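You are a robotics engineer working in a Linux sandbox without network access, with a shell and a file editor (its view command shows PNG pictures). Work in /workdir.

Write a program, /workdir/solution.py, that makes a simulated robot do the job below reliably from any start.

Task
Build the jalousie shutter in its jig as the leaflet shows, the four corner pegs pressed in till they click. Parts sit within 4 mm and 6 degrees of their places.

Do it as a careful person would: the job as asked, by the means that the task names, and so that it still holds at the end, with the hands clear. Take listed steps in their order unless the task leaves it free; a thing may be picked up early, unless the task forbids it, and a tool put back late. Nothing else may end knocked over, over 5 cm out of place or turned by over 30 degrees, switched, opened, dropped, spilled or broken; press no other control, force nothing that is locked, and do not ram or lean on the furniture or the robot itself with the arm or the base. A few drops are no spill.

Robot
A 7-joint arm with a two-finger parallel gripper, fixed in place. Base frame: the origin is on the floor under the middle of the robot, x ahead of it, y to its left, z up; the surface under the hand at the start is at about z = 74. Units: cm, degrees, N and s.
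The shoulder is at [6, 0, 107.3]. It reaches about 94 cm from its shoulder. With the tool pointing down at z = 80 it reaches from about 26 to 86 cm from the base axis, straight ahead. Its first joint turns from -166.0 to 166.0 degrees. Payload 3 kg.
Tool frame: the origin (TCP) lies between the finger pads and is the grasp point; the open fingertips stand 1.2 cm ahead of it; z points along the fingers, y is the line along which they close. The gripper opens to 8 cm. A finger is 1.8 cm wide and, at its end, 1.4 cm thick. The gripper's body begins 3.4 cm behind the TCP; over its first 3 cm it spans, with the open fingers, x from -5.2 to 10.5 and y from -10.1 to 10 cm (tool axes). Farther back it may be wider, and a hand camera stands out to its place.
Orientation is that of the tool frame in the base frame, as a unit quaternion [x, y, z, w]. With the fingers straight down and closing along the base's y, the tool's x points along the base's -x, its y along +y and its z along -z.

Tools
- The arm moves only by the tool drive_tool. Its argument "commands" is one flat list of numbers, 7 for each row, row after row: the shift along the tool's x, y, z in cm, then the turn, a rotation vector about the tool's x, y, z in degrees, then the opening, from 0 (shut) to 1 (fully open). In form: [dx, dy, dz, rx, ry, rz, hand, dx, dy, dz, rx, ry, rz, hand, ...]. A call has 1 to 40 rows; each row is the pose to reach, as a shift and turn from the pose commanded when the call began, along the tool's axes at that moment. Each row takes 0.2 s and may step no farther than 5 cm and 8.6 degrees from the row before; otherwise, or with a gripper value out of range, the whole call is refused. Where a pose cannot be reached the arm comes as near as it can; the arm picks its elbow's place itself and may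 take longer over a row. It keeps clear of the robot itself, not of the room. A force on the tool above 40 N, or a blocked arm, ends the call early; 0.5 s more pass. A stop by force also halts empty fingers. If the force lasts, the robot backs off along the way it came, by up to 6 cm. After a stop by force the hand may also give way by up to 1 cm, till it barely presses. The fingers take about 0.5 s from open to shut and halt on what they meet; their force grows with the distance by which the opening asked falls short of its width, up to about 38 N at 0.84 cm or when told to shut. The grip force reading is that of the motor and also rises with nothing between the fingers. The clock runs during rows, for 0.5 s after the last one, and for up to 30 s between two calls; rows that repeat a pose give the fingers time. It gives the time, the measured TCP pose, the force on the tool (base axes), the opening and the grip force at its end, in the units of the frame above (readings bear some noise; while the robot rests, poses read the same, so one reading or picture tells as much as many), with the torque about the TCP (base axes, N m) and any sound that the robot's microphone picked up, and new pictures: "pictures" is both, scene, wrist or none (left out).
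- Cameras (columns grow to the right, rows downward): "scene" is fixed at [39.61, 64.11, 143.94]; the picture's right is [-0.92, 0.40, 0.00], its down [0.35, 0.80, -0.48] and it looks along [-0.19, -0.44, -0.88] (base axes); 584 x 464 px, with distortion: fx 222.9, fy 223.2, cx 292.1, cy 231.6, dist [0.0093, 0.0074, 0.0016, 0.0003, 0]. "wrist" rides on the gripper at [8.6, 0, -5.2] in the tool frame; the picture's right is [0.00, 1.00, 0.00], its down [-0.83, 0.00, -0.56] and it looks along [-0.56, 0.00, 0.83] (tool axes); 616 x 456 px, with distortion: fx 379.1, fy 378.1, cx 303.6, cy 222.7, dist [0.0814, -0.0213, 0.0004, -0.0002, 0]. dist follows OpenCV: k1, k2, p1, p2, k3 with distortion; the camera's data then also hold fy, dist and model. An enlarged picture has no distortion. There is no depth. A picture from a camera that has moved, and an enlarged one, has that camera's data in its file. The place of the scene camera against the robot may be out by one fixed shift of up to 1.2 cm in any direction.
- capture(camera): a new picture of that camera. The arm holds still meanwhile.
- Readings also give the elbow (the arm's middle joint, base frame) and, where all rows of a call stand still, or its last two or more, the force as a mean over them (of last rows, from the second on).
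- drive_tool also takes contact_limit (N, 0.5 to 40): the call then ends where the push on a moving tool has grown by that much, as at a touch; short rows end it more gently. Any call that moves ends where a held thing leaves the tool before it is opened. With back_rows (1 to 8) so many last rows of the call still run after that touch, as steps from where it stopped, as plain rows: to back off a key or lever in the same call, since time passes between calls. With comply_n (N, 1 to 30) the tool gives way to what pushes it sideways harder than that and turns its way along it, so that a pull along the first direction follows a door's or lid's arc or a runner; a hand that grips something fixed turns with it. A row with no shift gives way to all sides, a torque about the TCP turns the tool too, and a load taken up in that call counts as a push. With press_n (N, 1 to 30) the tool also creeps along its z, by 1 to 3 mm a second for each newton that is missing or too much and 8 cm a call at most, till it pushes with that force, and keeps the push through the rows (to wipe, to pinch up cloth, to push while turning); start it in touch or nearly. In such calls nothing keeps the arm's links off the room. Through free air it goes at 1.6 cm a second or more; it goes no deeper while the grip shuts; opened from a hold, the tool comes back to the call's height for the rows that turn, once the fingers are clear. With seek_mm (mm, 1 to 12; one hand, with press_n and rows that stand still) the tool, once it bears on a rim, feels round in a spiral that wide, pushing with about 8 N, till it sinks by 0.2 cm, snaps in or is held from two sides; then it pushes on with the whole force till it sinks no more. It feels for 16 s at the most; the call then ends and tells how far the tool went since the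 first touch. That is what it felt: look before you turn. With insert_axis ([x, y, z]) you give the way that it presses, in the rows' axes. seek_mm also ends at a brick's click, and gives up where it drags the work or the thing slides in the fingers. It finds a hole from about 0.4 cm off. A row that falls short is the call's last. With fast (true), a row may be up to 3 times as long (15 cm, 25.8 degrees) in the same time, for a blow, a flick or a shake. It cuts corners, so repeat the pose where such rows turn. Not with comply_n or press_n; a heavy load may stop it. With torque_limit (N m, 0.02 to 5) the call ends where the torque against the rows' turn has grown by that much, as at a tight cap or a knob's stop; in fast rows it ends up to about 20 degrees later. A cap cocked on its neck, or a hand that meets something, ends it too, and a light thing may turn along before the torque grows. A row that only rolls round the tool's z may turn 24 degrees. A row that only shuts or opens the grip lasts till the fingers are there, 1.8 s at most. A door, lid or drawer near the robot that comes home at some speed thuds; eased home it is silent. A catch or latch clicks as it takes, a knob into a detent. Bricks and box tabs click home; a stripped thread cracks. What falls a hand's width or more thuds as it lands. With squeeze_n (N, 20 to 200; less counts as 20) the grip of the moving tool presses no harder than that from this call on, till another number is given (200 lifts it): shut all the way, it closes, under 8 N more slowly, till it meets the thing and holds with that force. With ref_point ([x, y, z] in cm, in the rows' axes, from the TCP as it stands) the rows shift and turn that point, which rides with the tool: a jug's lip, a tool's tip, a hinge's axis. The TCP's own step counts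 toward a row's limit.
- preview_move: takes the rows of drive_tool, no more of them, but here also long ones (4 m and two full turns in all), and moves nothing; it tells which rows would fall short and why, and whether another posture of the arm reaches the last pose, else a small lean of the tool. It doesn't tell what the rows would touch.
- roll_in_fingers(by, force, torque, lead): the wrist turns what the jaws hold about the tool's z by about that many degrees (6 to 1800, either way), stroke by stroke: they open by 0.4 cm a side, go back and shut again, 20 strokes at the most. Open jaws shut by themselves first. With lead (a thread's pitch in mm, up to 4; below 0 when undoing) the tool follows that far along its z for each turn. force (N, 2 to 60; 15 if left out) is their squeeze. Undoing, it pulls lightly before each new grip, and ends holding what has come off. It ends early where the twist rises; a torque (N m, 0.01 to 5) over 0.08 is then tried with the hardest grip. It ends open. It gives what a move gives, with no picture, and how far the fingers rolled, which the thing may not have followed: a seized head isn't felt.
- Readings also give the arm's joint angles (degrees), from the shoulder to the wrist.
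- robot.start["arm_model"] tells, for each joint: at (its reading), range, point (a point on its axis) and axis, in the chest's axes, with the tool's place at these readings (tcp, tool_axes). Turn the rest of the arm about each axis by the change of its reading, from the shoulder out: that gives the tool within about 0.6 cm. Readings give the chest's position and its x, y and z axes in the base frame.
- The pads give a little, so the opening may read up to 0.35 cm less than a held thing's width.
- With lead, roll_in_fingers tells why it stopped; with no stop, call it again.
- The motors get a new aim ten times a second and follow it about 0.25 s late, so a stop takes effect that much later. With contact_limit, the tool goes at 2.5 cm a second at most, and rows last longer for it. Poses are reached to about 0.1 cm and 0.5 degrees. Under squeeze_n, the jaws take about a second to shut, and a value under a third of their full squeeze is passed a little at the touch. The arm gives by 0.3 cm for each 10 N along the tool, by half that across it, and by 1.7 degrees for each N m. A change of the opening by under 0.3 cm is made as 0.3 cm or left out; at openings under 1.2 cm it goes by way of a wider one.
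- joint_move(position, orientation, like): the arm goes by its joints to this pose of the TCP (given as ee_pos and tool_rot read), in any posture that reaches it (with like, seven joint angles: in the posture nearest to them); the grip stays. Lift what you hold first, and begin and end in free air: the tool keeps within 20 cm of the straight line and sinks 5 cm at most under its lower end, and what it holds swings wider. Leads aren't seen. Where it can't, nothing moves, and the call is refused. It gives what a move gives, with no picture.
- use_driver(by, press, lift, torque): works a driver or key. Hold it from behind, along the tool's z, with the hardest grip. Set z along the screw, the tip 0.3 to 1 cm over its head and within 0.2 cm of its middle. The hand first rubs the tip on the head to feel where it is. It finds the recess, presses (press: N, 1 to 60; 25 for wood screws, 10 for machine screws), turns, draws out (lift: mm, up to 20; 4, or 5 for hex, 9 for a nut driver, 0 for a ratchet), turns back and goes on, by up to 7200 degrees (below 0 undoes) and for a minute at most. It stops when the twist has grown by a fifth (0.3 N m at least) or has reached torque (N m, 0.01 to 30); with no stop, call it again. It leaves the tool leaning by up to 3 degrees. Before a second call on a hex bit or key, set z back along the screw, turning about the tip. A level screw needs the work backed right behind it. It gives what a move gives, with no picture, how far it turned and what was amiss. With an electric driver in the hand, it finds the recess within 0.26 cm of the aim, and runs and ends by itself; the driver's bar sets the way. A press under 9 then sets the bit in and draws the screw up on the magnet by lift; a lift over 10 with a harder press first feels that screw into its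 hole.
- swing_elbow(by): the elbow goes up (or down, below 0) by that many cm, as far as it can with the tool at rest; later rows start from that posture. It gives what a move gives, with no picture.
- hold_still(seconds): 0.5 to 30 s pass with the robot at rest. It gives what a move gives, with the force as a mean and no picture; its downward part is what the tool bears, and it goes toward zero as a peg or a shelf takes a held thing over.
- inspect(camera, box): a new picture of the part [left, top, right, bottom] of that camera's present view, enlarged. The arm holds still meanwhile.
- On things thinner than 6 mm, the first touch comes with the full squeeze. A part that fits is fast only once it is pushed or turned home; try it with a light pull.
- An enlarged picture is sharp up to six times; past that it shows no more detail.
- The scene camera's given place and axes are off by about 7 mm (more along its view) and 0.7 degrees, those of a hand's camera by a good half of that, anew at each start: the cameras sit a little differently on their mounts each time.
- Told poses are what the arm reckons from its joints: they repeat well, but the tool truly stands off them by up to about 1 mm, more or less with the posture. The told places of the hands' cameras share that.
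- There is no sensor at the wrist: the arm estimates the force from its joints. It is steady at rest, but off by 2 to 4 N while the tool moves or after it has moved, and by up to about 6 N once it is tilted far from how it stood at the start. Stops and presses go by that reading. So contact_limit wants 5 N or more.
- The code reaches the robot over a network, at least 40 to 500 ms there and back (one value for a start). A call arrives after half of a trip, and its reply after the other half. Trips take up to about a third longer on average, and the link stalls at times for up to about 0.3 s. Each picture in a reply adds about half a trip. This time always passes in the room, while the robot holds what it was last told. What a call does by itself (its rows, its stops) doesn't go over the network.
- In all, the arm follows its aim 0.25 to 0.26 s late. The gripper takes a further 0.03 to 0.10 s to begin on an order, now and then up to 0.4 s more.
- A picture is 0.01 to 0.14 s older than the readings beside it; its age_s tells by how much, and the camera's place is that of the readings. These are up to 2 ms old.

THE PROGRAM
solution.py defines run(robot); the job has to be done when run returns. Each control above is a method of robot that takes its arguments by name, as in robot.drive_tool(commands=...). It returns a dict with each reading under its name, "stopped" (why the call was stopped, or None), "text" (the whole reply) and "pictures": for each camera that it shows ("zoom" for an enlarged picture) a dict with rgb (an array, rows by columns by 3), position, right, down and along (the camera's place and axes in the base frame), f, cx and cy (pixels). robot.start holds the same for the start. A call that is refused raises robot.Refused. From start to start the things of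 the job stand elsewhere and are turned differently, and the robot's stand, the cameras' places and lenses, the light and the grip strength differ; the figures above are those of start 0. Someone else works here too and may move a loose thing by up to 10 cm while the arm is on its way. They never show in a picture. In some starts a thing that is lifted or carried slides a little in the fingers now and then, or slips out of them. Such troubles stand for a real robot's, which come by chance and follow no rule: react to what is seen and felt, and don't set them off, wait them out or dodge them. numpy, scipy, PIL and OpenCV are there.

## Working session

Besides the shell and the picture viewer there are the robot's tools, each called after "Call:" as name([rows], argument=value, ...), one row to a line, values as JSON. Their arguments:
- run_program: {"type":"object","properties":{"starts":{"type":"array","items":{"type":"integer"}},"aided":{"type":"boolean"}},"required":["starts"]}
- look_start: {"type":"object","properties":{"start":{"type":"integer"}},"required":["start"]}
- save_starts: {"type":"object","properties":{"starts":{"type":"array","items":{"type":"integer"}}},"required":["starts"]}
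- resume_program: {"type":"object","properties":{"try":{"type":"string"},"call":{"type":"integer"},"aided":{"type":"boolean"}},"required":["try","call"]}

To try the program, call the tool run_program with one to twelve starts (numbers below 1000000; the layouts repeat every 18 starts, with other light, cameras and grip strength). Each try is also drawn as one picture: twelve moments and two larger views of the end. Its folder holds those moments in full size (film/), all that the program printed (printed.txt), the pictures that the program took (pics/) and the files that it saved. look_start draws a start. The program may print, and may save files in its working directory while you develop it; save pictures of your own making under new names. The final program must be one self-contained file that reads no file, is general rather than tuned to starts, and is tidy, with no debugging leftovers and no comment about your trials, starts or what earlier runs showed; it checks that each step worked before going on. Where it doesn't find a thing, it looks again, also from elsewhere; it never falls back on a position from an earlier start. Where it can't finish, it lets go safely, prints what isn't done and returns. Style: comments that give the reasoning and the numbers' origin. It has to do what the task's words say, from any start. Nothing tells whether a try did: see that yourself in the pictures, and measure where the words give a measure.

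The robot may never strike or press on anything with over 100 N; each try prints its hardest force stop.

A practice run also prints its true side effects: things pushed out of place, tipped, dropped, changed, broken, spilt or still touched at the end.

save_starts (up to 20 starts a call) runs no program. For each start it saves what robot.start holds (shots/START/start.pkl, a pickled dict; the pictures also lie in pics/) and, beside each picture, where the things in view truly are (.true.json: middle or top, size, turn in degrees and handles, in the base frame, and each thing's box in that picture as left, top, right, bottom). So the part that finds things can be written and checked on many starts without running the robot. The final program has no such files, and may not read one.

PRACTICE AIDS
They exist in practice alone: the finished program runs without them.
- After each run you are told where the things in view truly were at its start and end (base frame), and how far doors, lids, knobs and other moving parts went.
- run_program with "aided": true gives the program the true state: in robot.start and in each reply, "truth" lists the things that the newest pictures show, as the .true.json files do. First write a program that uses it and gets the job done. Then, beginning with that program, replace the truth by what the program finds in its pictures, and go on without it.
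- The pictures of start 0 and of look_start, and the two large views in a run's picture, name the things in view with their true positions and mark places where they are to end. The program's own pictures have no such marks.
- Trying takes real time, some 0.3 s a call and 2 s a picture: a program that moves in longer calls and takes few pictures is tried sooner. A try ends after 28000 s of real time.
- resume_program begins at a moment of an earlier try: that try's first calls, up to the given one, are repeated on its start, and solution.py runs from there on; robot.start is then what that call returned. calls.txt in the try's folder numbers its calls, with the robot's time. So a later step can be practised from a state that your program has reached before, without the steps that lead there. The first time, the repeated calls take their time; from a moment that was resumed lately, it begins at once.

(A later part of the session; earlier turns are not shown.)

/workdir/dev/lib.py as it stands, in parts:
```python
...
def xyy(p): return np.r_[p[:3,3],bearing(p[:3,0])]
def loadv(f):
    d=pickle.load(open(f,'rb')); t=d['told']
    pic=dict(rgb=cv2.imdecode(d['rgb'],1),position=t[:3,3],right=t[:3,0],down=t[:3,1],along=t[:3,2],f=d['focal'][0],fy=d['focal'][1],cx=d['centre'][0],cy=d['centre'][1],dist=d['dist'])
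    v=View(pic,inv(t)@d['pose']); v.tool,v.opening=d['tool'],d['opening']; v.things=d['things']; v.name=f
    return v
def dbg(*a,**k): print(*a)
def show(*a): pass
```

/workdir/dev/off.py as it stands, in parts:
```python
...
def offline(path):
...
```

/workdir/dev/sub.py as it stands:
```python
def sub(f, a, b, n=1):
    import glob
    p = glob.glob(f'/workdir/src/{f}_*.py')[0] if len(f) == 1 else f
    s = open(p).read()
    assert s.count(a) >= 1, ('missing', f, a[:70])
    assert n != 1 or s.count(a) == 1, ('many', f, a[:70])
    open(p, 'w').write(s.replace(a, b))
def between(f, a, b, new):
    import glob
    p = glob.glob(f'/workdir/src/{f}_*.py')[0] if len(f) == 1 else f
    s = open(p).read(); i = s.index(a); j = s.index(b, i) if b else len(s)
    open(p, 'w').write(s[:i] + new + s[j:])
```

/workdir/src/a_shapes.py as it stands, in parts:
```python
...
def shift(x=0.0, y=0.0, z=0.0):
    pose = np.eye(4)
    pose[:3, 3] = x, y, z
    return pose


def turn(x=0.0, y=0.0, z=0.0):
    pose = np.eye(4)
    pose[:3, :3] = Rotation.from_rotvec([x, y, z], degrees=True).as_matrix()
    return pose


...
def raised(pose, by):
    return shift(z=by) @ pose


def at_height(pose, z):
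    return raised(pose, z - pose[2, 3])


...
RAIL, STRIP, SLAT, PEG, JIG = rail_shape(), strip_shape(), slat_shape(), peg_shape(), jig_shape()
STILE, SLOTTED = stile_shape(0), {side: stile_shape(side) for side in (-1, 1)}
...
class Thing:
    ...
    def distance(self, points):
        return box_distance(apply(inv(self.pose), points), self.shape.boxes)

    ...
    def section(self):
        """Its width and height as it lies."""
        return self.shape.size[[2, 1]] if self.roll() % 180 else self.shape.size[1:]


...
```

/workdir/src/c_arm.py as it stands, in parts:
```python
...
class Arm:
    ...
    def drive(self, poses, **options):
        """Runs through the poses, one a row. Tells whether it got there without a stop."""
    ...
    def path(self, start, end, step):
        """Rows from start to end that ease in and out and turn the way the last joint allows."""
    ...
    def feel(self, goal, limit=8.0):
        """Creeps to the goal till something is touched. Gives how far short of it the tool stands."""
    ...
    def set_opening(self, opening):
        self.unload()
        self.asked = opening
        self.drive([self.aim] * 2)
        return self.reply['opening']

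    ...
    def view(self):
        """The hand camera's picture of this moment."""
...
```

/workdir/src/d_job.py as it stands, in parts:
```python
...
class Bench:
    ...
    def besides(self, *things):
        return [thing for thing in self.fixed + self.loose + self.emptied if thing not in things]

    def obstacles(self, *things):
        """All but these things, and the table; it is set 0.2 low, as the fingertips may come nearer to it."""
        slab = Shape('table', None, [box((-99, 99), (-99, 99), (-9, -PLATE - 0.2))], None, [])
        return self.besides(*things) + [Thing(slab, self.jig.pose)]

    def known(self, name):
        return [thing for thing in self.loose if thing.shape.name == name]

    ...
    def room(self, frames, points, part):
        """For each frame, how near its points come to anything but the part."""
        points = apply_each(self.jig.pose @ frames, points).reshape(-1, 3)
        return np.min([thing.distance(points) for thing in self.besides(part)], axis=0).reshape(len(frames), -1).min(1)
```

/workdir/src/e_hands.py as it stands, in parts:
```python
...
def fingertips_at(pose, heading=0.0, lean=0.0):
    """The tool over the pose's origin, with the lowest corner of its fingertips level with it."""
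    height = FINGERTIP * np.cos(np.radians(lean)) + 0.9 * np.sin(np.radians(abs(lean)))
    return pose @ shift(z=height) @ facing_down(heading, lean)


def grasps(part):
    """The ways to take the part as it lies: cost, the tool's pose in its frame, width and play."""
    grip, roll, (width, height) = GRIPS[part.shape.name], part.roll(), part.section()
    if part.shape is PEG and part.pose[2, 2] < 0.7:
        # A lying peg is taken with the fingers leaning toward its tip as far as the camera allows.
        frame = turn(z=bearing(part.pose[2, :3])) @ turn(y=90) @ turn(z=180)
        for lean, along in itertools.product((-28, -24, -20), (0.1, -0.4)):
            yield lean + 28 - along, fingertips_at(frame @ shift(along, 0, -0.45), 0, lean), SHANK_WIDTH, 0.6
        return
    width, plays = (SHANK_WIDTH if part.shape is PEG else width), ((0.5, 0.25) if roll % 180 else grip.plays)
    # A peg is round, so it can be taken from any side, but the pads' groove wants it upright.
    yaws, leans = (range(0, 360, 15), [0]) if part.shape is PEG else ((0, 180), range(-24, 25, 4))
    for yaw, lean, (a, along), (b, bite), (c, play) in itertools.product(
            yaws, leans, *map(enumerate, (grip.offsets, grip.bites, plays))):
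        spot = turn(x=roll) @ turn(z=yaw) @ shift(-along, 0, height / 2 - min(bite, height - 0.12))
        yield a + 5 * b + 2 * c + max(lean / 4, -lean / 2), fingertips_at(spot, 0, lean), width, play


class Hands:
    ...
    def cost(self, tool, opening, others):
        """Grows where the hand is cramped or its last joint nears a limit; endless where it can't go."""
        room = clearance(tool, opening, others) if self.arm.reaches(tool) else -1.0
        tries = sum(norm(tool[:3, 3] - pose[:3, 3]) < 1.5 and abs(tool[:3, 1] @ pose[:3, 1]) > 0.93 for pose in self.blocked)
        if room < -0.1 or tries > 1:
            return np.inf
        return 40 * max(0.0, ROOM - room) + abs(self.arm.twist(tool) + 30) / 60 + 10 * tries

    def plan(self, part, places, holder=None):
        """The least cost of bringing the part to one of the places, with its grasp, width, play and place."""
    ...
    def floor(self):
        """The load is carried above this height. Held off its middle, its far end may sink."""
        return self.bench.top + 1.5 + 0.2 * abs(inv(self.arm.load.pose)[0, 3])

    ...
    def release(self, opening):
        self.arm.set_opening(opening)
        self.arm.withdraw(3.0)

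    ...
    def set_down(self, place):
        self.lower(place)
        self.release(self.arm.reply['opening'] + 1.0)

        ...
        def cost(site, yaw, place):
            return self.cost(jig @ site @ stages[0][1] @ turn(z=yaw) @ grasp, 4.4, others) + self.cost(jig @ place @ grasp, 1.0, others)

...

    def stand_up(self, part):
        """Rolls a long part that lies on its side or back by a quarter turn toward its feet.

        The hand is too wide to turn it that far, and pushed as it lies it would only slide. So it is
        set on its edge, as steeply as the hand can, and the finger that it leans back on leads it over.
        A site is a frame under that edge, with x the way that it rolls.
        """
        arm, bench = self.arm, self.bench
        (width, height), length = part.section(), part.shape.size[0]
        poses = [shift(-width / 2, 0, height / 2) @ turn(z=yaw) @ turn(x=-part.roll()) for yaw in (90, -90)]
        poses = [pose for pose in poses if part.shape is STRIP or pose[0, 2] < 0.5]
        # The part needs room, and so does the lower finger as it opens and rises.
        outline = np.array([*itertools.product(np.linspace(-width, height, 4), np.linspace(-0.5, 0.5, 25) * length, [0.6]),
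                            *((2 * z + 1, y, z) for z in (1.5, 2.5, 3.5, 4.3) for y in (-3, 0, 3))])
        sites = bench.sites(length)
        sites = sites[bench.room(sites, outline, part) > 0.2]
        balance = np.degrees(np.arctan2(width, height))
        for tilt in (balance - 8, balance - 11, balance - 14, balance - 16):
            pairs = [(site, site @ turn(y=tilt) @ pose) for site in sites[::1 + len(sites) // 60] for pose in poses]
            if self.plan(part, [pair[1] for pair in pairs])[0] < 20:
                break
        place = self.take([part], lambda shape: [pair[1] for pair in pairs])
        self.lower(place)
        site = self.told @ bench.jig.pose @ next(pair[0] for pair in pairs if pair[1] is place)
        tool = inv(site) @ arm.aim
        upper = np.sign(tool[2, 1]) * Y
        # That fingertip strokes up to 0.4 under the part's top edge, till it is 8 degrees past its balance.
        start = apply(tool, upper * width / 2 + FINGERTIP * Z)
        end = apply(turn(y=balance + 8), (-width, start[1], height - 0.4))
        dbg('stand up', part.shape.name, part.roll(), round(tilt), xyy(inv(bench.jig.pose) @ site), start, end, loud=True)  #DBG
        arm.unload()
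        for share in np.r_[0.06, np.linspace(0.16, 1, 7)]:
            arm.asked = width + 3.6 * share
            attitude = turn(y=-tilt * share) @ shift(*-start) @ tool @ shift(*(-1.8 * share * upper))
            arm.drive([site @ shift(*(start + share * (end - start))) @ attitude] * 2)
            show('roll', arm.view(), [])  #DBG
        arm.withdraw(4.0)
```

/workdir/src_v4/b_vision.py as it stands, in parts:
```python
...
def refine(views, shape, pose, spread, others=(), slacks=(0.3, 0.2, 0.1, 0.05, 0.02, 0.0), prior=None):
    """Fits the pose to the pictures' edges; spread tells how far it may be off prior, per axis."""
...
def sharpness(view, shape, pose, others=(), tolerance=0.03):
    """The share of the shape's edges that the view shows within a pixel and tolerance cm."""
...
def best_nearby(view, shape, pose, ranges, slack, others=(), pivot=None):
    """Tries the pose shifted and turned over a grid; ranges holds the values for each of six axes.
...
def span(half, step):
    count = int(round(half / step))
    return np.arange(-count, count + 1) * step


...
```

View /workdir/v/a.png

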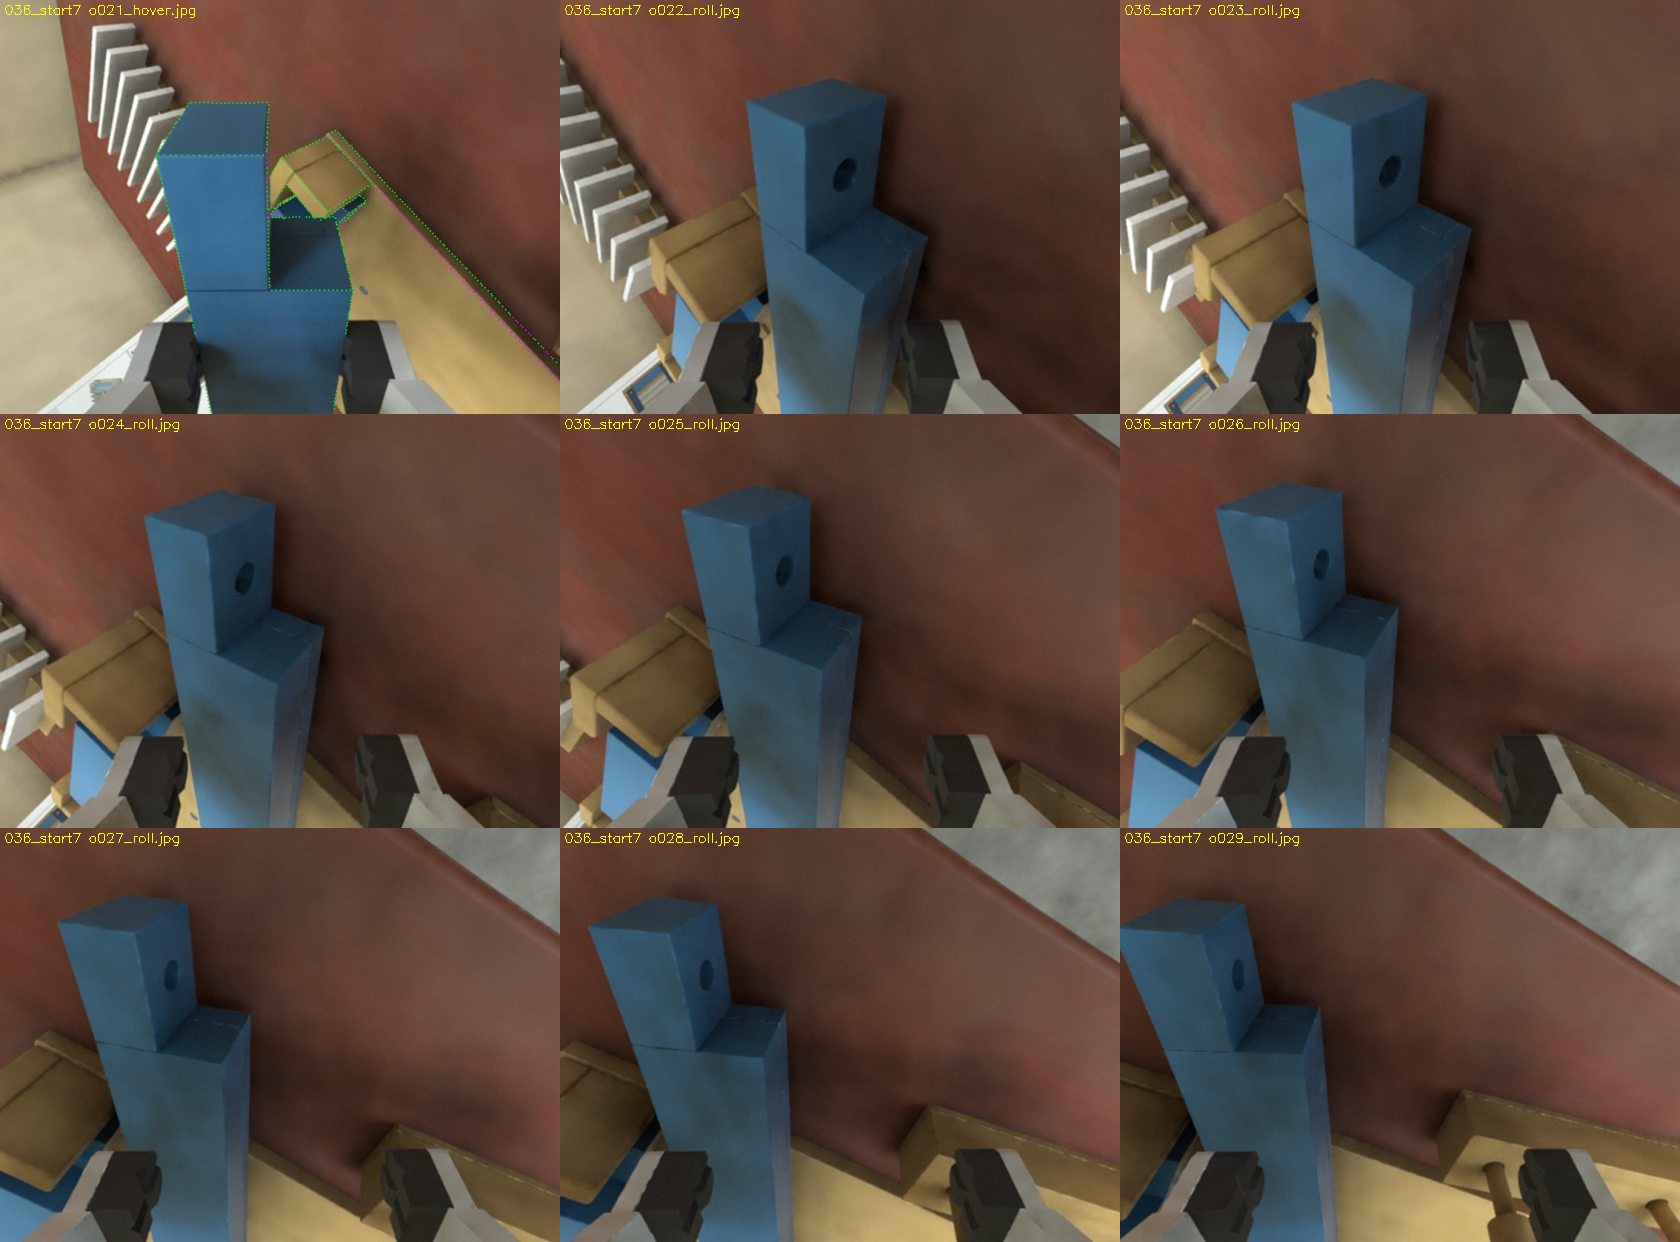

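```bash
cd /workdir && cat src/b_vision.py; cat dev/lib.py; cat dev/off.py
```

```text
# ---------------------------------------------------------------------------------------------
# Vision
# ---------------------------------------------------------------------------------------------

def finger_boxes(opening):
    """Pads and the flared backs of both fingers, in the tool's frame."""
    inner = opening / 2
    return np.array([box((-0.9, 0.9), (side * (inner + a), side * (inner + b)), z)
                     for side in (-1, 1)
                     for a, b, z in ((0, 1.4, (-0.5, 1.0)), (0.7, 2.0, (-1.6, -0.5)), (1.3, 2.6, (-3.4, -1.6)))])


class View:
    """A picture with its camera's pose; tool and opening tell where the fingers were."""

    BINS = 8

    def __init__(self, picture, mount=None):
        self.rgb = np.asarray(picture['rgb'], np.uint8)
        self.told = shift(*picture['position'])
        axes = np.column_stack([picture['right'], picture['down'], picture['along']])
        self.told[:3, :3] = Rotation.from_matrix(axes).as_matrix()
        self.pose = self.told if mount is None else self.told @ mount
        self.focal = np.array([picture['f'], picture.get('fy', picture['f'])], float)
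        self.centre = np.array([picture['cx'], picture['cy']], float)
        self.dist = np.array(picture.get('dist', np.zeros(5)), float)
        self.tool, self.opening = None, 0.0
        self.smooth = cv2.GaussianBlur(self.rgb.astype(np.float32), (0, 0), 0.7)
        # The table's hue is 10 to 18 degrees, the wood's 34 to 41, the paint's 205 to 222.
        hue, saturation, value = cv2.split(cv2.cvtColor(self.smooth / 255, cv2.COLOR_RGB2HSV))
        self.colours = {'blue': (hue > 180) & (hue < 260) & (saturation > 0.12),
                        'wood': (hue > 25) & (hue < 55) & (saturation > 0.3),
                        'white': (saturation < np.where((hue > 25) & (hue < 70), 0.47, 0.3)) & (value > 0.1)}
        self.distances, self.threshold = self.edge_maps()

    def edge_maps(self, explained=()):
        """For each of 8 edge directions, every pixel's distance from the nearest such edge.

        The edges of the things given as explained are left out.
        """
        image = cv2.GaussianBlur(self.smooth, (0, 0), 0.6)
        dx, dy = cv2.Sobel(image, cv2.CV_32F, 1, 0), cv2.Sobel(image, cv2.CV_32F, 0, 1)
        channel = (dx * dx + dy * dy).argmax(2)[..., None]
        dx, dy = (np.take_along_axis(d, channel, 2)[..., 0] for d in (dx, dy))
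        grain = float(np.median(np.hypot(dx, dy)))
        low = max(10.0, 2.5 * grain)
        edges = cv2.Canny((8 * dx).astype(np.int16), (8 * dy).astype(np.int16), 8 * low, 14 * low,
                          L2gradient=True)
        for thing in explained:
            samples = self.visible(thing.shape, thing.pose, [other for other in explained if other is not thing])
            for u, v in self.project(apply(thing.pose, samples[:, :3]))[0]:
                cv2.circle(edges, (round(u), round(v)), 3, 0, -1)
        direction = (np.arctan2(dy, dx) / np.pi + 0.5) * self.BINS
        maps = []
        for k in range(self.BINS):
            alike = abs((direction - k + self.BINS / 2) % self.BINS - self.BINS / 2) < 1.0
            maps.append(cv2.distanceTransform((~(alike & (edges > 0))).astype(np.uint8), cv2.DIST_L2, 3))
        return np.array(maps), low / 4

    def pixels(self, points):
        """Pixels of points given in the camera's frame, and whether they lie in the picture."""
        depth = np.maximum(points[..., 2], 1e-3)
        x, y = np.clip(points[..., 0] / depth, -1.6, 1.6), np.clip(points[..., 1] / depth, -1.6, 1.6)
        k1, k2, p1, p2, k3 = self.dist
        r2 = x * x + y * y
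        gain = 1 + r2 * (k1 + r2 * (k2 + r2 * k3))
        u = self.centre[0] + self.focal[0] * (x * gain + 2 * p1 * x * y + p2 * (r2 + 2 * x * x))
        v = self.centre[1] + self.focal[1] * (y * gain + p1 * (r2 + 2 * y * y) + 2 * p2 * x * y)
        rows, columns = self.rgb.shape[:2]
        inside = (depth > 1) & (r2 < 2.5) & (u > 3) & (u < columns - 4) & (v > 3) & (v < rows - 4)
        return np.stack([u, v], -1), inside

    def project(self, points):
        return self.pixels(apply(inv(self.pose), points))

    def coloured(self, points, colour):
        """Which points show this colour, and which lie in the picture at all."""
        uv, inside = self.project(points)
        uv = (uv * inside[..., None] + 0.5).astype(int)
        return self.colours[colour][uv[..., 1], uv[..., 0]] & inside, inside

    def hidden(self, points, things):
        """Which points the fingers or these things hide."""
        screens = [(thing.pose, thing.shape.boxes, -0.06) for thing in things]
        if self.tool is not None:
            screens.append((self.tool, finger_boxes(self.opening), 0.08))
        hidden = np.zeros(len(points), bool)
        for pose, boxes, margin in screens:
            back = inv(pose)
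            hidden |= behind(apply(back, points), apply(back, self.pose[:3, 3]), boxes, margin)
        return hidden

    def visible(self, shape, pose, others):
        """The shape's edge samples that this view should show, about 4 pixels apart or more."""
        edges = shape.edges[facing(shape.edges, apply(inv(pose), self.pose[:3, 3])[None])[0]]
        uv, inside = self.project(apply(pose, edges[:, :3]))
        lengths = norm(self.project(apply(pose, edges[:, :3] + SAMPLE * edges[:, 3:6]))[0] - uv, axis=1)
        edges = edges[np.diff(np.floor(np.cumsum(inside * np.minimum(lengths / 4, 1)) + 0.5), prepend=0) > 0]
        return edges[~self.hidden(apply(pose, edges[:, :3]), [Thing(shape, pose), *others])]

    def agreement(self, edges, poses, slack):
        """For each pose, the share of the edge samples with a like edge within about slack cm.

        Samples outside the picture count as half a miss, so that a thing mostly in view wins.
        """
        scores = []
        for start in range(0, len(poses), 2000):
            local = (inv(self.pose) @ poses[start:start + 2000]).astype(np.float32)
            axes, origins = local[:, :3, :3].transpose(0, 2, 1), local[:, None, :3, 3]
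            points = edges[:, :3].astype(np.float32) @ axes + origins
            tangents = edges[:, 3:6].astype(np.float32) @ axes
            shown = facing(edges, -(origins @ local[:, :3, :3])[:, 0])
            uv, inside = self.pixels(points)
            uv = (uv * inside[..., None] + 0.5).astype(int)
            way = tangents[..., :2] * points[..., 2:] - points[..., :2] * tangents[..., 2:]
            bins = np.rint(np.arctan2(way[..., 1], way[..., 0]) / np.pi * self.BINS).astype(int) % self.BINS
            reach = 1.0 + slack * self.focal[0] / np.maximum(points[..., 2], 1)
            hits = np.exp(-0.5 * (self.distances[bins, uv[..., 1], uv[..., 0]] / reach) ** 2)
            scores.append((hits * (shown & inside)).sum(1) / ((shown * (0.5 + 0.5 * inside)).sum(1) + 1))
        return np.concatenate(scores)

    def match(self, edges, pose, slack):
        """Looks across each edge sample for the picture's edge, up to slack cm and 2 pixels away.

        Gives the samples in the camera's frame, the gradient of their offset from the edge, that
        offset in pixels, whether there is an edge at all, and the pixels to a cm.
        """
        local = inv(self.pose) @ pose
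        points = apply(local, edges[:, :3])
        uv = self.pixels(points)[0]
        slopes = np.stack([self.pixels(points + 1e-3 * axis)[0] - uv for axis in np.eye(3)], 2) / 1e-3
        along = np.einsum('nij,nj->ni', slopes, edges[:, 3:6] @ local[:3, :3].T)
        along /= norm(along, axis=1, keepdims=True) + 1e-9
        across = along[:, ::-1] * (1, -1)
        scale = self.focal[0] / points[:, 2]
        reach = np.minimum(2.0 + slack * scale, 30.0)
        steps = np.arange(-np.ceil(reach.max()) - 2, np.ceil(reach.max()) + 2.1, 0.5)
        profile = 0
        for aside in (-1.5, 0, 1.5):
            grid = (uv[:, None] + steps[:, None] * across[:, None] + aside * along[:, None]).astype(np.float32)
            profile += cv2.remap(self.smooth, grid[..., 0], grid[..., 1], cv2.INTER_LINEAR,
                                 borderMode=cv2.BORDER_REPLICATE) / 3
        slope = norm(profile[:, 2:] - profile[:, :-2], axis=2)
        before, here, after, steps = slope[:, :-2], slope[:, 1:-1], slope[:, 2:], steps[2:-2]
        peaks = (here >= before) & (here > after) & (here > self.threshold) & (abs(steps) <= reach[:, None])
        # The root keeps a strong edge nearby from stealing a faint one that is right on the spot.
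        merit = peaks * np.sqrt(here) * np.exp(-(steps / reach[:, None]) ** 2)
        best = np.arange(len(uv)), merit.argmax(1)
        bend = np.minimum(before[best] - 2 * here[best] + after[best], -1e-6)
        misses = steps[best[1]] + 0.25 * np.clip((before[best] - after[best]) / bend, -1, 1)
        return points, np.einsum('ni,nij->nj', across, slopes), misses, peaks[best], scale


def facing(edges, eyes):
    """For each eye (in the shape's frame), which edge samples face it. Faces seen edge-on don't count."""
    first, second = (eyes @ edges[:, k:k + 3].T - (edges[:, :3] * edges[:, k:k + 3]).sum(1) for k in (6, 9))
    return np.where(edges[:, 12] > 0, first * second < 0, np.maximum(first, second) > 0.04 * norm(eyes, axis=1)[:, None])


def thinned(edges, count):
    """About count samples. Those across the shape are kept best: few of them fix it lengthwise."""
    lengthwise = abs(edges[:, 3]) > 0.99
    return np.vstack([group[np.unique(np.linspace(0, len(group) - 1, min(len(group), count // 2)).astype(int))]
                      for group in (edges[lengthwise], edges[~lengthwise])])


def normal_equations(view, edges, pose, slack):
    """Robust least squares terms for a step of the shape's pose (first six) and the camera's."""
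    points, gradient, misses, found, scale = view.match(edges, pose, slack)
    own = gradient @ (inv(view.pose) @ pose)[:3, :3]
    jacobian = np.hstack([own, np.radians(np.cross(edges[:, :3], own)),
                          -gradient, -np.radians(np.cross(points, gradient))])
    # An edge is good to half a pixel and the model to 0.2 mm. Neighbouring samples err alike,
    # so each counts as a tenth of a measurement.
    noise = np.hypot(0.5, 0.02 * scale)
    weights = 0.1 * found / noise ** 2 / (1 + (misses / (noise + 0.4 * slack * scale)) ** 2) ** 2
    return jacobian.T @ (weights[:, None] * jacobian), jacobian.T @ (weights * misses)


def refine(views, shape, pose, spread, others=(), slacks=(0.3, 0.2, 0.1, 0.05, 0.02, 0.0), prior=None):
    """Fits the pose to the pictures' edges; spread tells how far it may be off prior, per axis."""
    prior = pose if prior is None else prior
    stiffness = 1 / np.maximum(spread, 1e-4) ** 2
    for slack in slacks:
        matrix, vector = np.diag(stiffness), stiffness * offset(pose, prior)
        for view in views:
            edges = view.visible(shape, pose, others)
            if len(edges):
                terms = normal_equations(view, edges, pose, slack)
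                matrix, vector = matrix + terms[0][:6, :6], vector + terms[1][:6]
        pose = pose @ from_six(np.linalg.solve(matrix, vector))
    return pose


def sharpness(view, shape, pose, others=(), tolerance=0.03):
    """The share of the shape's edges that the view shows within a pixel and tolerance cm."""
    edges = view.visible(shape, pose, others)
    if len(edges) < 15:
        return 0.0
    _, _, misses, found, scale = view.match(edges, pose, 0.03)
    good = found & (abs(misses) < 0.9 + tolerance * scale)
    # Edges along and across count apart, or a long part would pass anywhere along its line.
    lengthwise = abs(edges[:, 3]) > 0.99
    shares = [good[group].mean() for group in (lengthwise, ~lengthwise) if group.sum() >= 4]
    return float(np.prod(shares) ** (1 / len(shares)))


def quality(view, shape, pose, others=()):
    """How well the view bears out the shape at this pose, 0 to 1, by its edges and its colour."""
    core = apply(pose, shape.core)
    right, inside = view.coloured(core, shape.colour)
    plain = inside & ~view.hidden(core, others)
    colour = (right[plain].sum() + 1) / (plain.sum() + 1)
    return sharpness(view, shape, pose, others) * min(1.0, colour / 0.8)


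def shown(view, shape, pose, others):
    """The share of the shape that the view has in plain sight."""
    core = apply(pose, shape.core)
    return (view.project(core)[1] & ~view.hidden(core, others)).mean()


def overlaps(thing, others):
    return any(other.distance(apply(thing.pose, thing.shape.core)).min() < 0 or other.distance(thing.corners).min() < -0.4
               for other in others)


def best_nearby(view, shape, pose, ranges, slack, others=(), pivot=None):
    """Tries the pose shifted and turned over a grid; ranges holds the values for each of six axes.

    They are the pose's own axes, or those of pivot.
    """
    edges = view.visible(shape, pose, others)
    if len(edges) < 10:
        return pose
    pivot = pose if pivot is None else pivot
    steps = np.array(list(itertools.product(*ranges)), float)
    poses = pivot @ from_six(steps) @ (inv(pivot) @ pose)
    # Of equal fits the one nearest to the given pose wins.
    strain = norm(steps / (abs(steps).max(0) + 1e-9), axis=1)
    return poses[(view.agreement(thinned(edges, 200), poses, slack) - 0.02 * strain).argmax()]


def span(half, step):
    count = int(round(half / step))
    return np.arange(-count, count + 1) * step


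def level_spread(pose, flat=0.5, height=0.05, yaw=2.0):
    """Spread for a thing that rests on a level surface, along its own axes."""
    upright = abs(pose[2, :3]) > 0.7
    return np.r_[np.where(upright, height, flat), np.where(upright, yaw, 0.03)]


def search(view, shape, rest, centre, radius, step=0.4, turns=180, others=(), count=6):
    """Finds the shape within radius of centre, at any yaw; rest gives its height and attitude.

    Gives [(quality, pose)], the best first. Places are sifted by colour, then ranked by their
    edges, and the best few are fitted properly.
    """
    line_steps = span(radius, step)
    spots = np.stack(np.meshgrid(line_steps, line_steps, [0.0]), -1).reshape(-1, 3)
    spots = spots[norm(spots, axis=1) <= radius] + (centre[0], centre[1], 0)
    spots = spots[view.project(spots + rest[:3, 3])[1]]
    core = shape.core[np.random.default_rng(0).permutation(len(shape.core))]
    # A step of yaw moves the shape's ends by about one step of the grid.
    yaw_step = min(12.0, np.degrees(1.3 * step / (shape.size.max() / 2)))
    poses = []
    for yaw in np.arange(0, turns, yaw_step):
        pose, left, wrong = turn(z=yaw) @ rest, spots, np.zeros(len(spots))
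        for seen, point in enumerate(apply(pose, core)):
            right, inside = view.coloured(left + point, shape.colour)
            wrong = wrong + (inside & ~right) + 0.3 * ~inside
            keep = wrong <= 1.0 + 0.2 * seen
            left, wrong = left[keep], wrong[keep]
        batch = np.tile(pose, (len(left), 1, 1))
        batch[:, :3, 3] += left
        poses.append(batch)
    poses = np.concatenate(poses)
    if not len(poses):
        return []
    upward = shape.edges[~behind(shape.edges[:, :3], 60 * rest[2, :3], shape.boxes, -0.06)]
    for samples, keep in ((50, 4000), (260, 600)):
        poses = poses[np.argsort(-view.agreement(thinned(upward, samples), poses, 0.45 * step))[:keep]]
    found = []
    while len(poses) and len(found) < count:
        pose = refine([view], shape, poses[0], level_spread(poses[0], 1.0, 0.15, 4.0), others,
                      np.array([1.0, 0.8, 0.5, 0.25, 0.1, 0.0]) * step)
        found.append((quality(view, shape, pose, others), pose))
        apart = norm(poses[:, :3, 3] - poses[0, :3, 3], axis=1) > 3 * step
        poses = poses[apart | (np.einsum('nij,ij->n', poses[:, :3, :3], poses[0, :3, :3]) < 2.97)]
    return sorted(found, key=lambda item: -item[0])


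def likely_poses(views, shape, near, others, random):
    """Random poses near a point of the table that put the shape on its colour in all the views."""
    def coloured(points):
        seen = [view.coloured(points, shape.colour) for view in views]
        return np.all([right | ~inside for right, inside in seen], 0) & (sum(inside for _, inside in seen) > 1)

    spots = near + random.uniform((-16, -16, 0.2), (16, 16, 9), (400000, 3))
    spots = spots[coloured(spots)]
    for other in others:
        spots = spots[other.distance(spots) > 0.2]
    if not len(spots):
        return np.zeros((0, 4, 4))
    count, length = 600000, shape.size.max()
    spots = spots[random.integers(len(spots), size=count)]
    # Nothing here is over 6 cm tall, which limits how steeply a long part can lean on it.
    yaws, slopes = random.uniform(-np.pi, np.pi, count), random.triangular(-1, 0, 1, count) * min(1.2, 13 / length)
    axes = np.c_[np.cos(yaws) * np.cos(slopes), np.sin(yaws) * np.cos(slopes), -np.sin(slopes)]
    left = np.flatnonzero(spots[:, 2] - abs(axes[:, 2]) * length / 2 > near[2])
    wrong = np.zeros(len(left))
    for share in (0.4, -0.4, 0.2, -0.2, 0.3, -0.3, 0.1, -0.1):
        wrong += ~coloured(spots[left] + share * length * axes[left])
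        left, wrong = left[wrong < 3], wrong[wrong < 3]
    left = np.resize(left[np.argsort(wrong, kind='stable')[:12000]], 24000 * bool(len(left)))
    rolls = np.pi / 2 * random.integers(4, size=len(left)) + random.laplace(0, 0.25, len(left))
    poses = from_six(np.c_[spots[left], Rotation.from_euler('ZYX', np.c_[yaws[left], slopes[left], rolls]).as_rotvec(True)])
    return poses @ lengthwise_frame(shape).T


def lengthwise_frame(shape):
    """A turn of the shape's frame that brings x along the shape; only a peg is longest along z."""
    return turn(y=-90) if shape is PEG else np.eye(4)


def hunt(views, shape, near, others):
    """Finds a shape that may lie anyhow near a point of the table. Gives its quality and pose.

    Random poses climb by random steps toward the edges that the other things don't explain.
    """
    random = np.random.default_rng(0)
    for view in views:
        view.distances = view.edge_maps(others)[0]

    def score(poses, samples, slack):
        sunk = np.maximum(near[2] - apply_each(poses, shape.corners)[..., 2].min(1), 0)
        return sum(view.agreement(thinned(shape.edges, samples), poses, slack) for view in views) - 0.5 * sunk

    poses = likely_poses(views, shape, near, others, random)
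    if not len(poses):
        return 0.0, None
    poses = poses[np.argsort(-score(poses, 110, 0.35))]
    frame, swing = lengthwise_frame(shape), np.degrees(2 / shape.size.max())
    for keep, size in ((400, 1.0), (300, 0.8), (200, 0.7), (150, 0.5), (100, 0.4), (80, 0.3), (60, 0.2), (40, 0.1)):
        steps = size * random.normal(size=(keep, 30, 6)) * (1.5, 0.5, 0.5, 15, 0.5 * swing, 0.5 * swing)
        steps *= random.random(steps.shape) < 0.6
        steps[:, 0], steps[:, 1:4] = 0, [(0, 0, 0, roll, 0, 0) for roll in (90, 180, 270)]
        tried = (np.resize(poses, (keep, 1, 4, 4)) @ frame) @ from_six(steps.reshape(-1, 6)).reshape(keep, 30, 4, 4) @ frame.T
        scores = score(tried.reshape(-1, 4, 4), 170, 0.3 * size).reshape(keep, 30)
        poses = tried[np.arange(keep), scores.argmax(1)][np.argsort(-scores.max(1))]
    found = []
    while len(poses) and len(found) < 12:
        for roll in (0, 90, 180, 270) if len(found) < 8 else (0,):
            pose = refine(views, shape, poses[0] @ frame @ turn(x=roll) @ frame.T, [1, 1, 1, 8, 8, 8], others)
            if not overlaps(Thing(shape, pose), others):
                found.append((np.mean([quality(view, shape, pose, others) for view in views]), pose))
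        poses = poses[norm(poses[:, :3, 3] - poses[0, :3, 3], axis=1) > 0.6]
    return max(found, key=lambda item: item[0], default=(0.0, None))


def register(view, fixed, others=(), slacks=(0.2, 0.1, 0.05, 0.02, 0.0), doubt=1.0):
    """Moves the view's camera till the fixed things lie where it shows them.

    The arm's own reckoning is off by up to 1 mm and 0.2 degrees, which changes with its posture.
    Gives the transform from true poses to the ones that the arm has to be told there.
    """
    reckoned = view.pose
    stiffness = 1 / (doubt * np.array([0.1, 0.1, 0.1, 0.2, 0.2, 0.2])) ** 2
    shown = [view.visible(thing.shape, thing.pose, [t for t in (*fixed, *others) if t is not thing])
             for thing in fixed]
    for slack in slacks:
        matrix, vector = np.diag(stiffness), stiffness * offset(view.pose, reckoned)
        for thing, edges in zip(fixed, shown):
            if len(edges):
                terms = normal_equations(view, edges, thing.pose, slack)
                matrix, vector = matrix + terms[0][6:, 6:], vector + terms[1][6:]
        view.pose = view.pose @ from_six(np.linalg.solve(matrix, vector))
    view.tool = view.pose @ inv(reckoned) @ view.tool
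    return reckoned @ inv(view.pose)


def calibrate(views, pose):
    """Fits the hand camera's mount and the jig's pose to views of the jig from all sides.

    The unknowns are the jig's step (the table is level), the mount (off by about 4 mm and 0.4
    degrees, as given) and the arm's own small error in each view.
    """
    stiffness = 1 / np.r_[1, 1, 1, 0.1, 0.1, 2, [0.4] * 6, np.tile(np.repeat([0.05, 0.1], 3), len(views))] ** 2
    state, blocks = np.zeros(len(stiffness)), np.eye(len(stiffness)).reshape(-1, 6, len(stiffness))
    for view, own in zip(views, blocks[2:]):
        # With the hand turned round the mount's error counts twice, so each view is first laid on by itself.
        seen = best_nearby(view, JIG, pose, (span(2.7, 0.3), span(2.7, 0.3), span(1.5, 0.5), [0], [0], span(1, 1)), 0.15)
        state += offset(view.told, pose @ inv(seen) @ view.told) @ own
    for slack in (0.3, 0.3, 0.2, 0.1, 0.05, 0.0, 0.0):
        matrix, vector, jig = np.diag(stiffness), -stiffness * state, pose @ from_six(state[:6])
        for view, own in zip(views, blocks[2:]):
            picked = np.vstack([blocks[0], blocks[1] + own])
            view.pose = view.told @ from_six(picked[6:] @ state)
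            edges = view.visible(JIG, jig, ())
            if len(edges):
                terms = normal_equations(view, edges, jig, slack)
                matrix, vector = matrix + picked.T @ terms[0] @ picked, vector + picked.T @ terms[1]
        state += np.linalg.solve(matrix, vector)
    dbg('calib', state[:12], abs(state[12:]).reshape(-1, 6).max(0), [round(quality(v, JIG, jig), 2) for v in views])  #DBG
    return from_six(state[6:12]), pose @ from_six(state[:6])


def slotted(stile, views):
    """The stile with its slots put in, turned so that they lean to its +x; None if it's unclear.

    The row of mouths lies off the stile's middle. Of the four spots 12.2 from the middle, at
    either end and on either side, only one has a mouth; the others are plain.
    """
    spots = list(itertools.product((1, -1), (1, -1)))
    roughness = np.zeros(4)
    for view in views:
        patches = [view.project(apply(stile.pose, [[(end * x, side * y, 1.9) for x in np.arange(11.2, 13.1, 0.1)]
                                                   for y in (0.8, 0.95, 1.1)])) for end, side in spots]
        if all(inside.all() for _, inside in patches):
            for k, (uv, _) in enumerate(patches):
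                shades = cv2.remap(view.smooth, uv.astype(np.float32), None, cv2.INTER_LINEAR).mean((0, 2))
                roughness[k] += shades.std() / shades.mean()
    dbg('rough', roughness * 100)  #DBG
    if roughness.max() <= 1.8 * np.sort(roughness)[-2]:
        return None
    end, side = spots[roughness.argmax()]
    return Thing(SLOTTED[end * side], stile.pose @ turn(z=90 - 90 * end))


import sys, glob, json, pickle, time
sys.path.insert(0,'/workdir/dev')
from vis import load, save, grid
exec(''.join(open(f).read() for f in sorted(glob.glob('/workdir/src/*.py'))),globals())
np.set_printoptions(precision=2,suppress=True,linewidth=160)
def overlay(view,items,s=1.5,others=()):
    im=cv2.resize(view.rgb,None,fx=s,fy=s,interpolation=cv2.INTER_CUBIC)
    for shape,pose in items:
        e=view.visible(shape,pose,others)
        if not len(e): continue
        _,_,m,f,sc=view.match(e,pose,0.03); good=f&(abs(m)<0.9+0.03*sc)
        for u,g in zip(view.project(apply(pose,e[:,:3]))[0],good):
            u=(u+0.5)*s-0.5; cv2.circle(im,(int(round(u[0])),int(round(u[1]))),1,(0,255,0) if g else (255,0,255),-1)
    return im
def xyy(p): return np.r_[p[:3,3],bearing(p[:3,0])]
def loadv(f):
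    d=pickle.load(open(f,'rb')); t=d['told']
    pic=dict(rgb=cv2.imdecode(d['rgb'],1),position=t[:3,3],right=t[:3,0],down=t[:3,1],along=t[:3,2],f=d['focal'][0],fy=d['focal'][1],cx=d['centre'][0],cy=d['centre'][1],dist=d['dist'])
    v=View(pic,inv(t)@d['pose']); v.tool,v.opening=d['tool'],d['opening']; v.things=d['things']; v.name=f
    return v
def dbg(*a,**k): print(*a)
def show(*a): pass
# offline bench from a saved state
import sys; sys.path.insert(0,'/workdir/dev')
from lib import *
def offline(path):
    d=pickle.load(open(path,'rb'))
    class R:
        start={'chest position':[0,0,107.3],'ee_pos':d['aim'][:3,3],'tool_rot':Rotation.from_matrix(d['aim'][:3,:3]).as_quat()}
    b=Builder(R); n=b.bench; N={'RAIL':RAIL,'STRIP':STRIP,'SLAT':SLAT,'PEG':PEG,'JIG':JIG,'S1':SLOTTED[1],'S-1':SLOTTED[-1],'S0':STILE}
    n.table=d['jig'][2,3]-PLATE; n.jig=Thing(JIG,d['jig']); n.seats={SLAT:d['seats'][0],PEG:d['seats'][1]}
    f=lambda ts:[Thing(N[k] if k in N else holder_shape(SLAT if k=='rack' else PEG,n.seats[SLAT if k=='rack' else PEG]),p) for k,p in ts]
    n.built,n.loose,n.emptied=f(d['built']),f(d['loose']),f(d.get('emptied',[])); b.arm.shoulder=d['shoulder']; n.area=d['area'] if d['area'].ndim==2 else ConvexHull(d['area'][:,0]).equations
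    return b
```

```bash
cd /workdir && cat > /tmp/m.py <<'E'
import sys; sys.path.insert(0,'/workdir/dev')
from off import *
b=offline('runs/036_start7/state00.pkl'); jig=b.bench.jig.pose
site=jig@shift(5.88,-6.03,-0.06)@turn(z=-149.95)
for h,ids in (('o004_hover',range(5,13)),('o021_hover',range(22,30))):
    v0=loadv(f'runs/036_start7/{h}.pkl'); p0=v0.things[-1][1]; held=inv(v0.tool)@p0
    s=inv(site)@p0; print('hover',s[:3,3], np.degrees(np.arctan2(s[0,2],s[2,2])), s[:3,0])
    for i in ids:
        v=loadv(f'runs/036_start7/o{i:03d}_roll.pkl'); p=v.tool@held
        p=best_nearby(v,STILE,p,([0],span(2.4,0.15),span(2.4,0.15),span(56,4),[0],[0]),0.1)
        p=refine([v],STILE,p,[0.3,0.3,0.3,5,1,1])
        s=inv(site)@p; t=inv(site)@v.tool
        print(i,round(sharpness(v,STILE,p),2),s[:3,3],'roll',round(np.degrees(np.arctan2(s[0,2],s[2,2])),1),s[:3,0],'tool',t[:3,3],round(np.degrees(np.arctan2(-t[0,2],-t[2,2])),1),v.opening)
E
python3 /tmp/m.py; sed -n 70,82p runs/036_start7/log.txt | cut -c1-260
```

```text
hover [-0.63  0.19 11.94] -47.280216617115634 [ 0.01 -1.   -0.  ]
5 0.93 [-0.85  0.02  1.51] roll -90.1 [-0.04 -1.    0.01] tool [ 0.65 10.99  3.36] 39.8 3.96
6 0.95 [-0.93  0.    1.46] roll -90.0 [-0.05 -1.    0.01] tool [ 1.   11.02  3.45] 35.3 4.37
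7 0.95 [-0.96  0.02  1.49] roll -90.0 [-0.04 -1.    0.01] tool [ 1.57 11.03  3.76] 29.7 4.88
8 0.99 [-0.99  0.02  1.48] roll -89.9 [-0.04 -1.    0.01] tool [ 2.08 11.03  3.97] 23.6 5.37
9 0.97 [-0.99  0.01  1.52] roll -90.0 [-0.04 -1.    0.01] tool [ 2.63 11.08  4.42] 17.6 5.88
10 0.46 [-0.12  0.11  1.68] roll -88.4 [ 0. -1.  0.] tool [ 3.05 10.99  4.77] 11.5 6.37
11 0.35 [ 2.92 -0.07  5.37] roll -81.5 [-0.01 -1.    0.  ] tool [ 3.6  10.97  5.2 ] 5.5 6.86
12 0.37 [ 4.85 -0.08  5.71] roll -94.3 [-0.01 -1.    0.  ] tool [ 4.04 11.08  5.71] -0.4 7.37
hover [-0.59  0.03 12.27] -44.392184751795355 [-0. -1.  0.]
22 0.91 [-0.92  0.04  1.54] roll -90.1 [-0.04 -1.    0.01] tool [ 1.09 10.99  3.46] 42.8 3.96
23 0.9 [-0.98  0.03  1.49] roll -90.1 [-0.04 -1.    0.01] tool [ 1.39 11.06  3.52] 38.8 4.37
24 0.94 [-1.05  0.04  1.5 ] roll -90.0 [-0.05 -1.    0.01] tool [ 1.91 11.1   3.8 ] 31.9 4.88
25 0.97 [-1.09  0.06  1.51] roll -89.9 [-0.05 -1.    0.01] tool [ 2.35 11.06  4.08] 25.9 5.37
26 1.0 [-1.15  0.05  1.48] roll -89.9 [-0.05 -1.    0.01] tool [ 2.71 11.    4.42] 19.0 5.88
27 0.16 [0.45 0.03 2.47] roll -94.0 [-0. -1.  0.] tool [ 3.26 11.    4.7 ] 13.0 6.37
28 0.23 [3.27 0.03 5.99] roll -102.3 [-0.01 -1.    0.01] tool [ 3.61 11.05  5.23] 6.6 6.86
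29 0.3 [ 4.63 -0.01  5.9 ] roll -85.9 [-0.01 -1.    0.  ] tool [ 3.95 11.08  5.67] 0.1 7.37
  [ o021_hover ]
  t=501.3 [37.34 36.37 81.57] miss [-0.01  0.01 -0.08 -0.2  -0.11 -0.2 ] F [-0.5, -1.9, 0.2] op 3.77 28.9 j [ 51  20   8 138 -85  46  59] {'contact_limit': 10}  
  t=503.9 [37.29 36.37 78.59] miss [-0.03  0.13  0.11 -0.39  0.42 -0.07] F [-0.4, -4.5, 3.9] op 3.77 29.0 j [ 51  25   8 136 -89  47  64] {'contact_limit': 6.0}  
stand up stile 270 46 [   5.89   -6.03   -0.07 -149.92] [-1.29 11.05  3.91] [ 0.31 11.05  4.48]
  t=505.4 [37.13 36.49 78.56] miss [ 0.06  0.03  0.    0.09 -0.    0.22] F [0.1, -3.6, 0.2] op 3.96 0.1 j [ 50  25   8 136 -88  44  61] {}  
  [ o022_roll ]
  t=506.5 [36.79 36.51 78.65] miss [-0.01  0.   -0.02 -0.52  0.06  0.12] F [-0.7, -3.4, -0.5] op 4.37 0.0 j [ 48  24   8 137 -85  40  58] {}  
  [ o023_roll ]
  t=507.7 [36.27 36.6  78.91] miss [-0.06 -0.02  0.04  0.04 -0.04 -0.34] F [0.3, -1.4, 1.0] op 4.88 0.1 j [ 45  23   9 138 -80  34  52] {}  
  [ o024_roll ]
  t=508.8 [35.85 36.77 79.19] miss [-0.   -0.01  0.04 -0.25  0.16  0.14] F [1.0, -1.1, -0.7] op 5.37 0.2 j [ 41  22  10 138 -74  29  44] {}  
  [ o025_roll ]
  t=509.9 [35.52 36.93 79.55] miss [ 0.07  0.08  0.04  0.15 -0.24  0.05] F [-0.6, -1.8, -0.1] op 5.88 0.0 j [ 37  21  13 139 -64  25  33] {}  
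```

```bash
cd /workdir && cat > /tmp/e.py <<'E'
import sys; sys.path.insert(0,'/workdir/dev')
from sub import *
between('e','    def stand_up(self, part):',None,'''    def stand_up(self, part):
        """Rolls a long part that lies on its side or back by a quarter turn toward its feet.

        Pushed, it would only slide, and the hand is too wide to tilt more than 38 degrees. So the part
        is gripped askew, between a fingertip low on its rear face and a pad on its top front edge, and
        tilted past its balance. A site is a frame under that edge, with x the way that it rolls.
        """
        arm, bench, jig, others = self.arm, self.bench, self.bench.jig.pose, self.bench.obstacles(part)
        (width, height), length = part.section(), part.shape.size[0]
        poses = [shift(-width / 2, 0, height / 2) @ turn(z=yaw) @ turn(x=-part.roll()) for yaw in (90, -90)]
        poses = [pose for pose in poses if part.shape is STRIP or pose[0, 2] < 0.5]
        # At 62 degrees the front finger, which reaches 0.55 past the edge, would meet the floor.
        roll = min(60.0, np.degrees(np.arctan2(width, height)) + 12)
        skew = max(0.0, roll - 38)
        grasped = (width + 0.55 * np.sin(np.radians(skew))) / np.cos(np.radians(skew))
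        tips = shift(z=height) @ turn(y=-skew) @ shift(-grasped / 2, 0, -0.55)
        # As the jaws open by 3, the front finger goes level out of the part's way.
        stages = [(grasped + 1, tips)] + [(grasped + 3 * share, shift(2 * share) @ turn(y=roll) @ tips @ shift(-1.5 * share))
                                          for share in (0, 0.15, 0.3, 0.5, 0.75, 1)]
        outline = np.array(list(itertools.product(np.linspace(-width, height, 4), np.linspace(-0.5, 0.5, 25) * length, [0.6])))

        def ways(sites):
            """The sites where there is room for all this, each with the grasp that has it."""
            for site, along, yaw in itertools.product(sites[bench.room(sites, outline, part) > 0.3], (0, -0.3, 0.3), (90, -90)):
                grasp = fingertips_at(shift(y=along * length) @ turn(z=yaw))
                if all(self.cost(jig @ site @ raised(stage, 0.2) @ grasp, opening, others) < 8 for opening, stage in (stages[0], stages[1], stages[-1])):
                    yield site, grasp

        here = inv(jig) @ part.pose @ inv(np.array(poses))
        way = next(ways(here), None) if here[0, 2, 2] > 0.999 and here[0, 2, 3] < 0.2 else None
        self.told = np.eye(4)
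        if not way:
            sites = bench.sites(length)
            choices = [(site @ pose, site, grasp) for site, grasp in itertools.islice(ways(sites[np.argsort(norm(sites[:, :2, 3], axis=1))]), 0, 60, 5)
                       for pose in poses]
            dbg('sites', len(choices), time.process_time(), loud=True)  #DBG
            place = self.take([part], lambda shape: [choice[0] for choice in choices])
            self.set_down(place)
            way = next(choice[1:] for choice in choices if choice[0] is place)
        else:
            bench.loose.remove(part)
        site, grasp = self.told @ jig @ way[0], way[1]
        dbg('stand up', part.shape.name, part.roll(), roll, xyy(way[0]), grasp[:3, 3], grasped, loud=True)  #DBG
        bench.lost.append(Thing(part.shape, site))
        arm.asked = stages[0][0]
        arm.travel(raised(site @ tips @ grasp, 3.0), bench.top + 2.3, exact=True)
        if arm.feel(site @ tips @ grasp, 6.0) < 0.25 and abs(arm.set_opening(0.0) - grasped) < 0.6:
            show('roll', arm.view(), [])  #DBG
            arm.drive([raised(site @ turn(y=angle) @ tips @ grasp, 0.3) for angle in [*np.linspace(0, roll, 16), roll]])
            show('roll', arm.view(), [])  #DBG
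            arm.feel(raised(arm.aim, -0.4), 6.0)
            show('roll', arm.view(), [])  #DBG
            for arm.asked, stage in stages[2:]:
                arm.drive([site @ stage @ grasp] * 2)
                show('roll', arm.view(), [])  #DBG
        self.release(arm.asked or stages[0][0])
''')
sub('e','''def grasps(part):''','''def grasps(part):''')
sub('d','''        return np.min([thing.distance(points) for thing in self.besides(part)], axis=0).reshape(len(frames), -1).min(1)''','''        return np.min([thing.distance(points) for thing in self.besides(part)], axis=0).reshape(len(frames), -1).min(1)''')
E
python3 /tmp/e.py
cat > /tmp/t.py <<'E'
import sys; sys.path.insert(0,'/workdir/dev')
from off import *
import lib
class Done(Exception): pass
for f in sys.argv[1:]:
    b=offline(f); kind=[RAIL,RAIL,STILE,STILE][len(b.bench.built)]
    part=min(b.bench.known(kind.name),key=lambda p:-p.roll())
    if not part.roll():
        part.pose=at_height(part.pose@turn(x=90),b.bench.table+part.shape.size[1]/2)
    t=time.process_time()
    def take(parts,pf):
        r=b.hands.plan(parts[0],pf(parts[0].shape)); print('  carry',r[0],None if len(r)<2 else (r[1][:3,3],r[-1][:3,3])); raise Done
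    def travel(*a,**k): raise Done
    b.hands.take=take; b.arm.travel=travel
    try: b.hands.stand_up(part)
    except Done: pass
    print(f,kind.name,round(time.process_time()-t,1))
E
timeout 500 python3 /tmp/t.py runs/036_start7/state01.pkl runs/036_start7/state00.pkl runs/021_start1/state00.pkl runs/021_start1/state02.pkl runs/021_start4/state02.pkl runs/021_start5/state03.pkl
```

```text
stand up stile 270 60.0 [   5.22   -6.3    -0.08 -153.04] [  0.  -10.2   1.2] 4.320646446384153
runs/036_start7/state01.pkl stile 0.0
stand up stile 270 60.0 [ 21.89 -16.68  -0.88  90.64] [0.  0.  1.2] 4.320646446384153
runs/036_start7/state00.pkl stile 0.0
sites 12 6.219262545
  carry 1.3268052493145415 (array([-2.5,  0.9, -0. ]), array([1.34, 1.34, 1.7 ]))
runs/021_start1/state00.pkl rail 5.7
sites 12 9.625728144
  carry 1.1978617747309963 (array([ 0. ,  0.6, -0. ]), array([ 7.65, -5.05,  1.4 ]))
runs/021_start1/state02.pkl stile 3.4
sites 2 12.788660858
  carry 2.3158994755241724 (array([ 0. ,  0.6, -0. ]), array([-4.35, -6.95,  1.4 ]))
runs/021_start4/state02.pkl stile 3.2
sites 11 16.287319531
  carry 2.201885880128128 (array([ 0. ,  0.6, -0. ]), array([-24. , -21.9,   0.4]))
runs/021_start5/state03.pkl stile 3.5
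```

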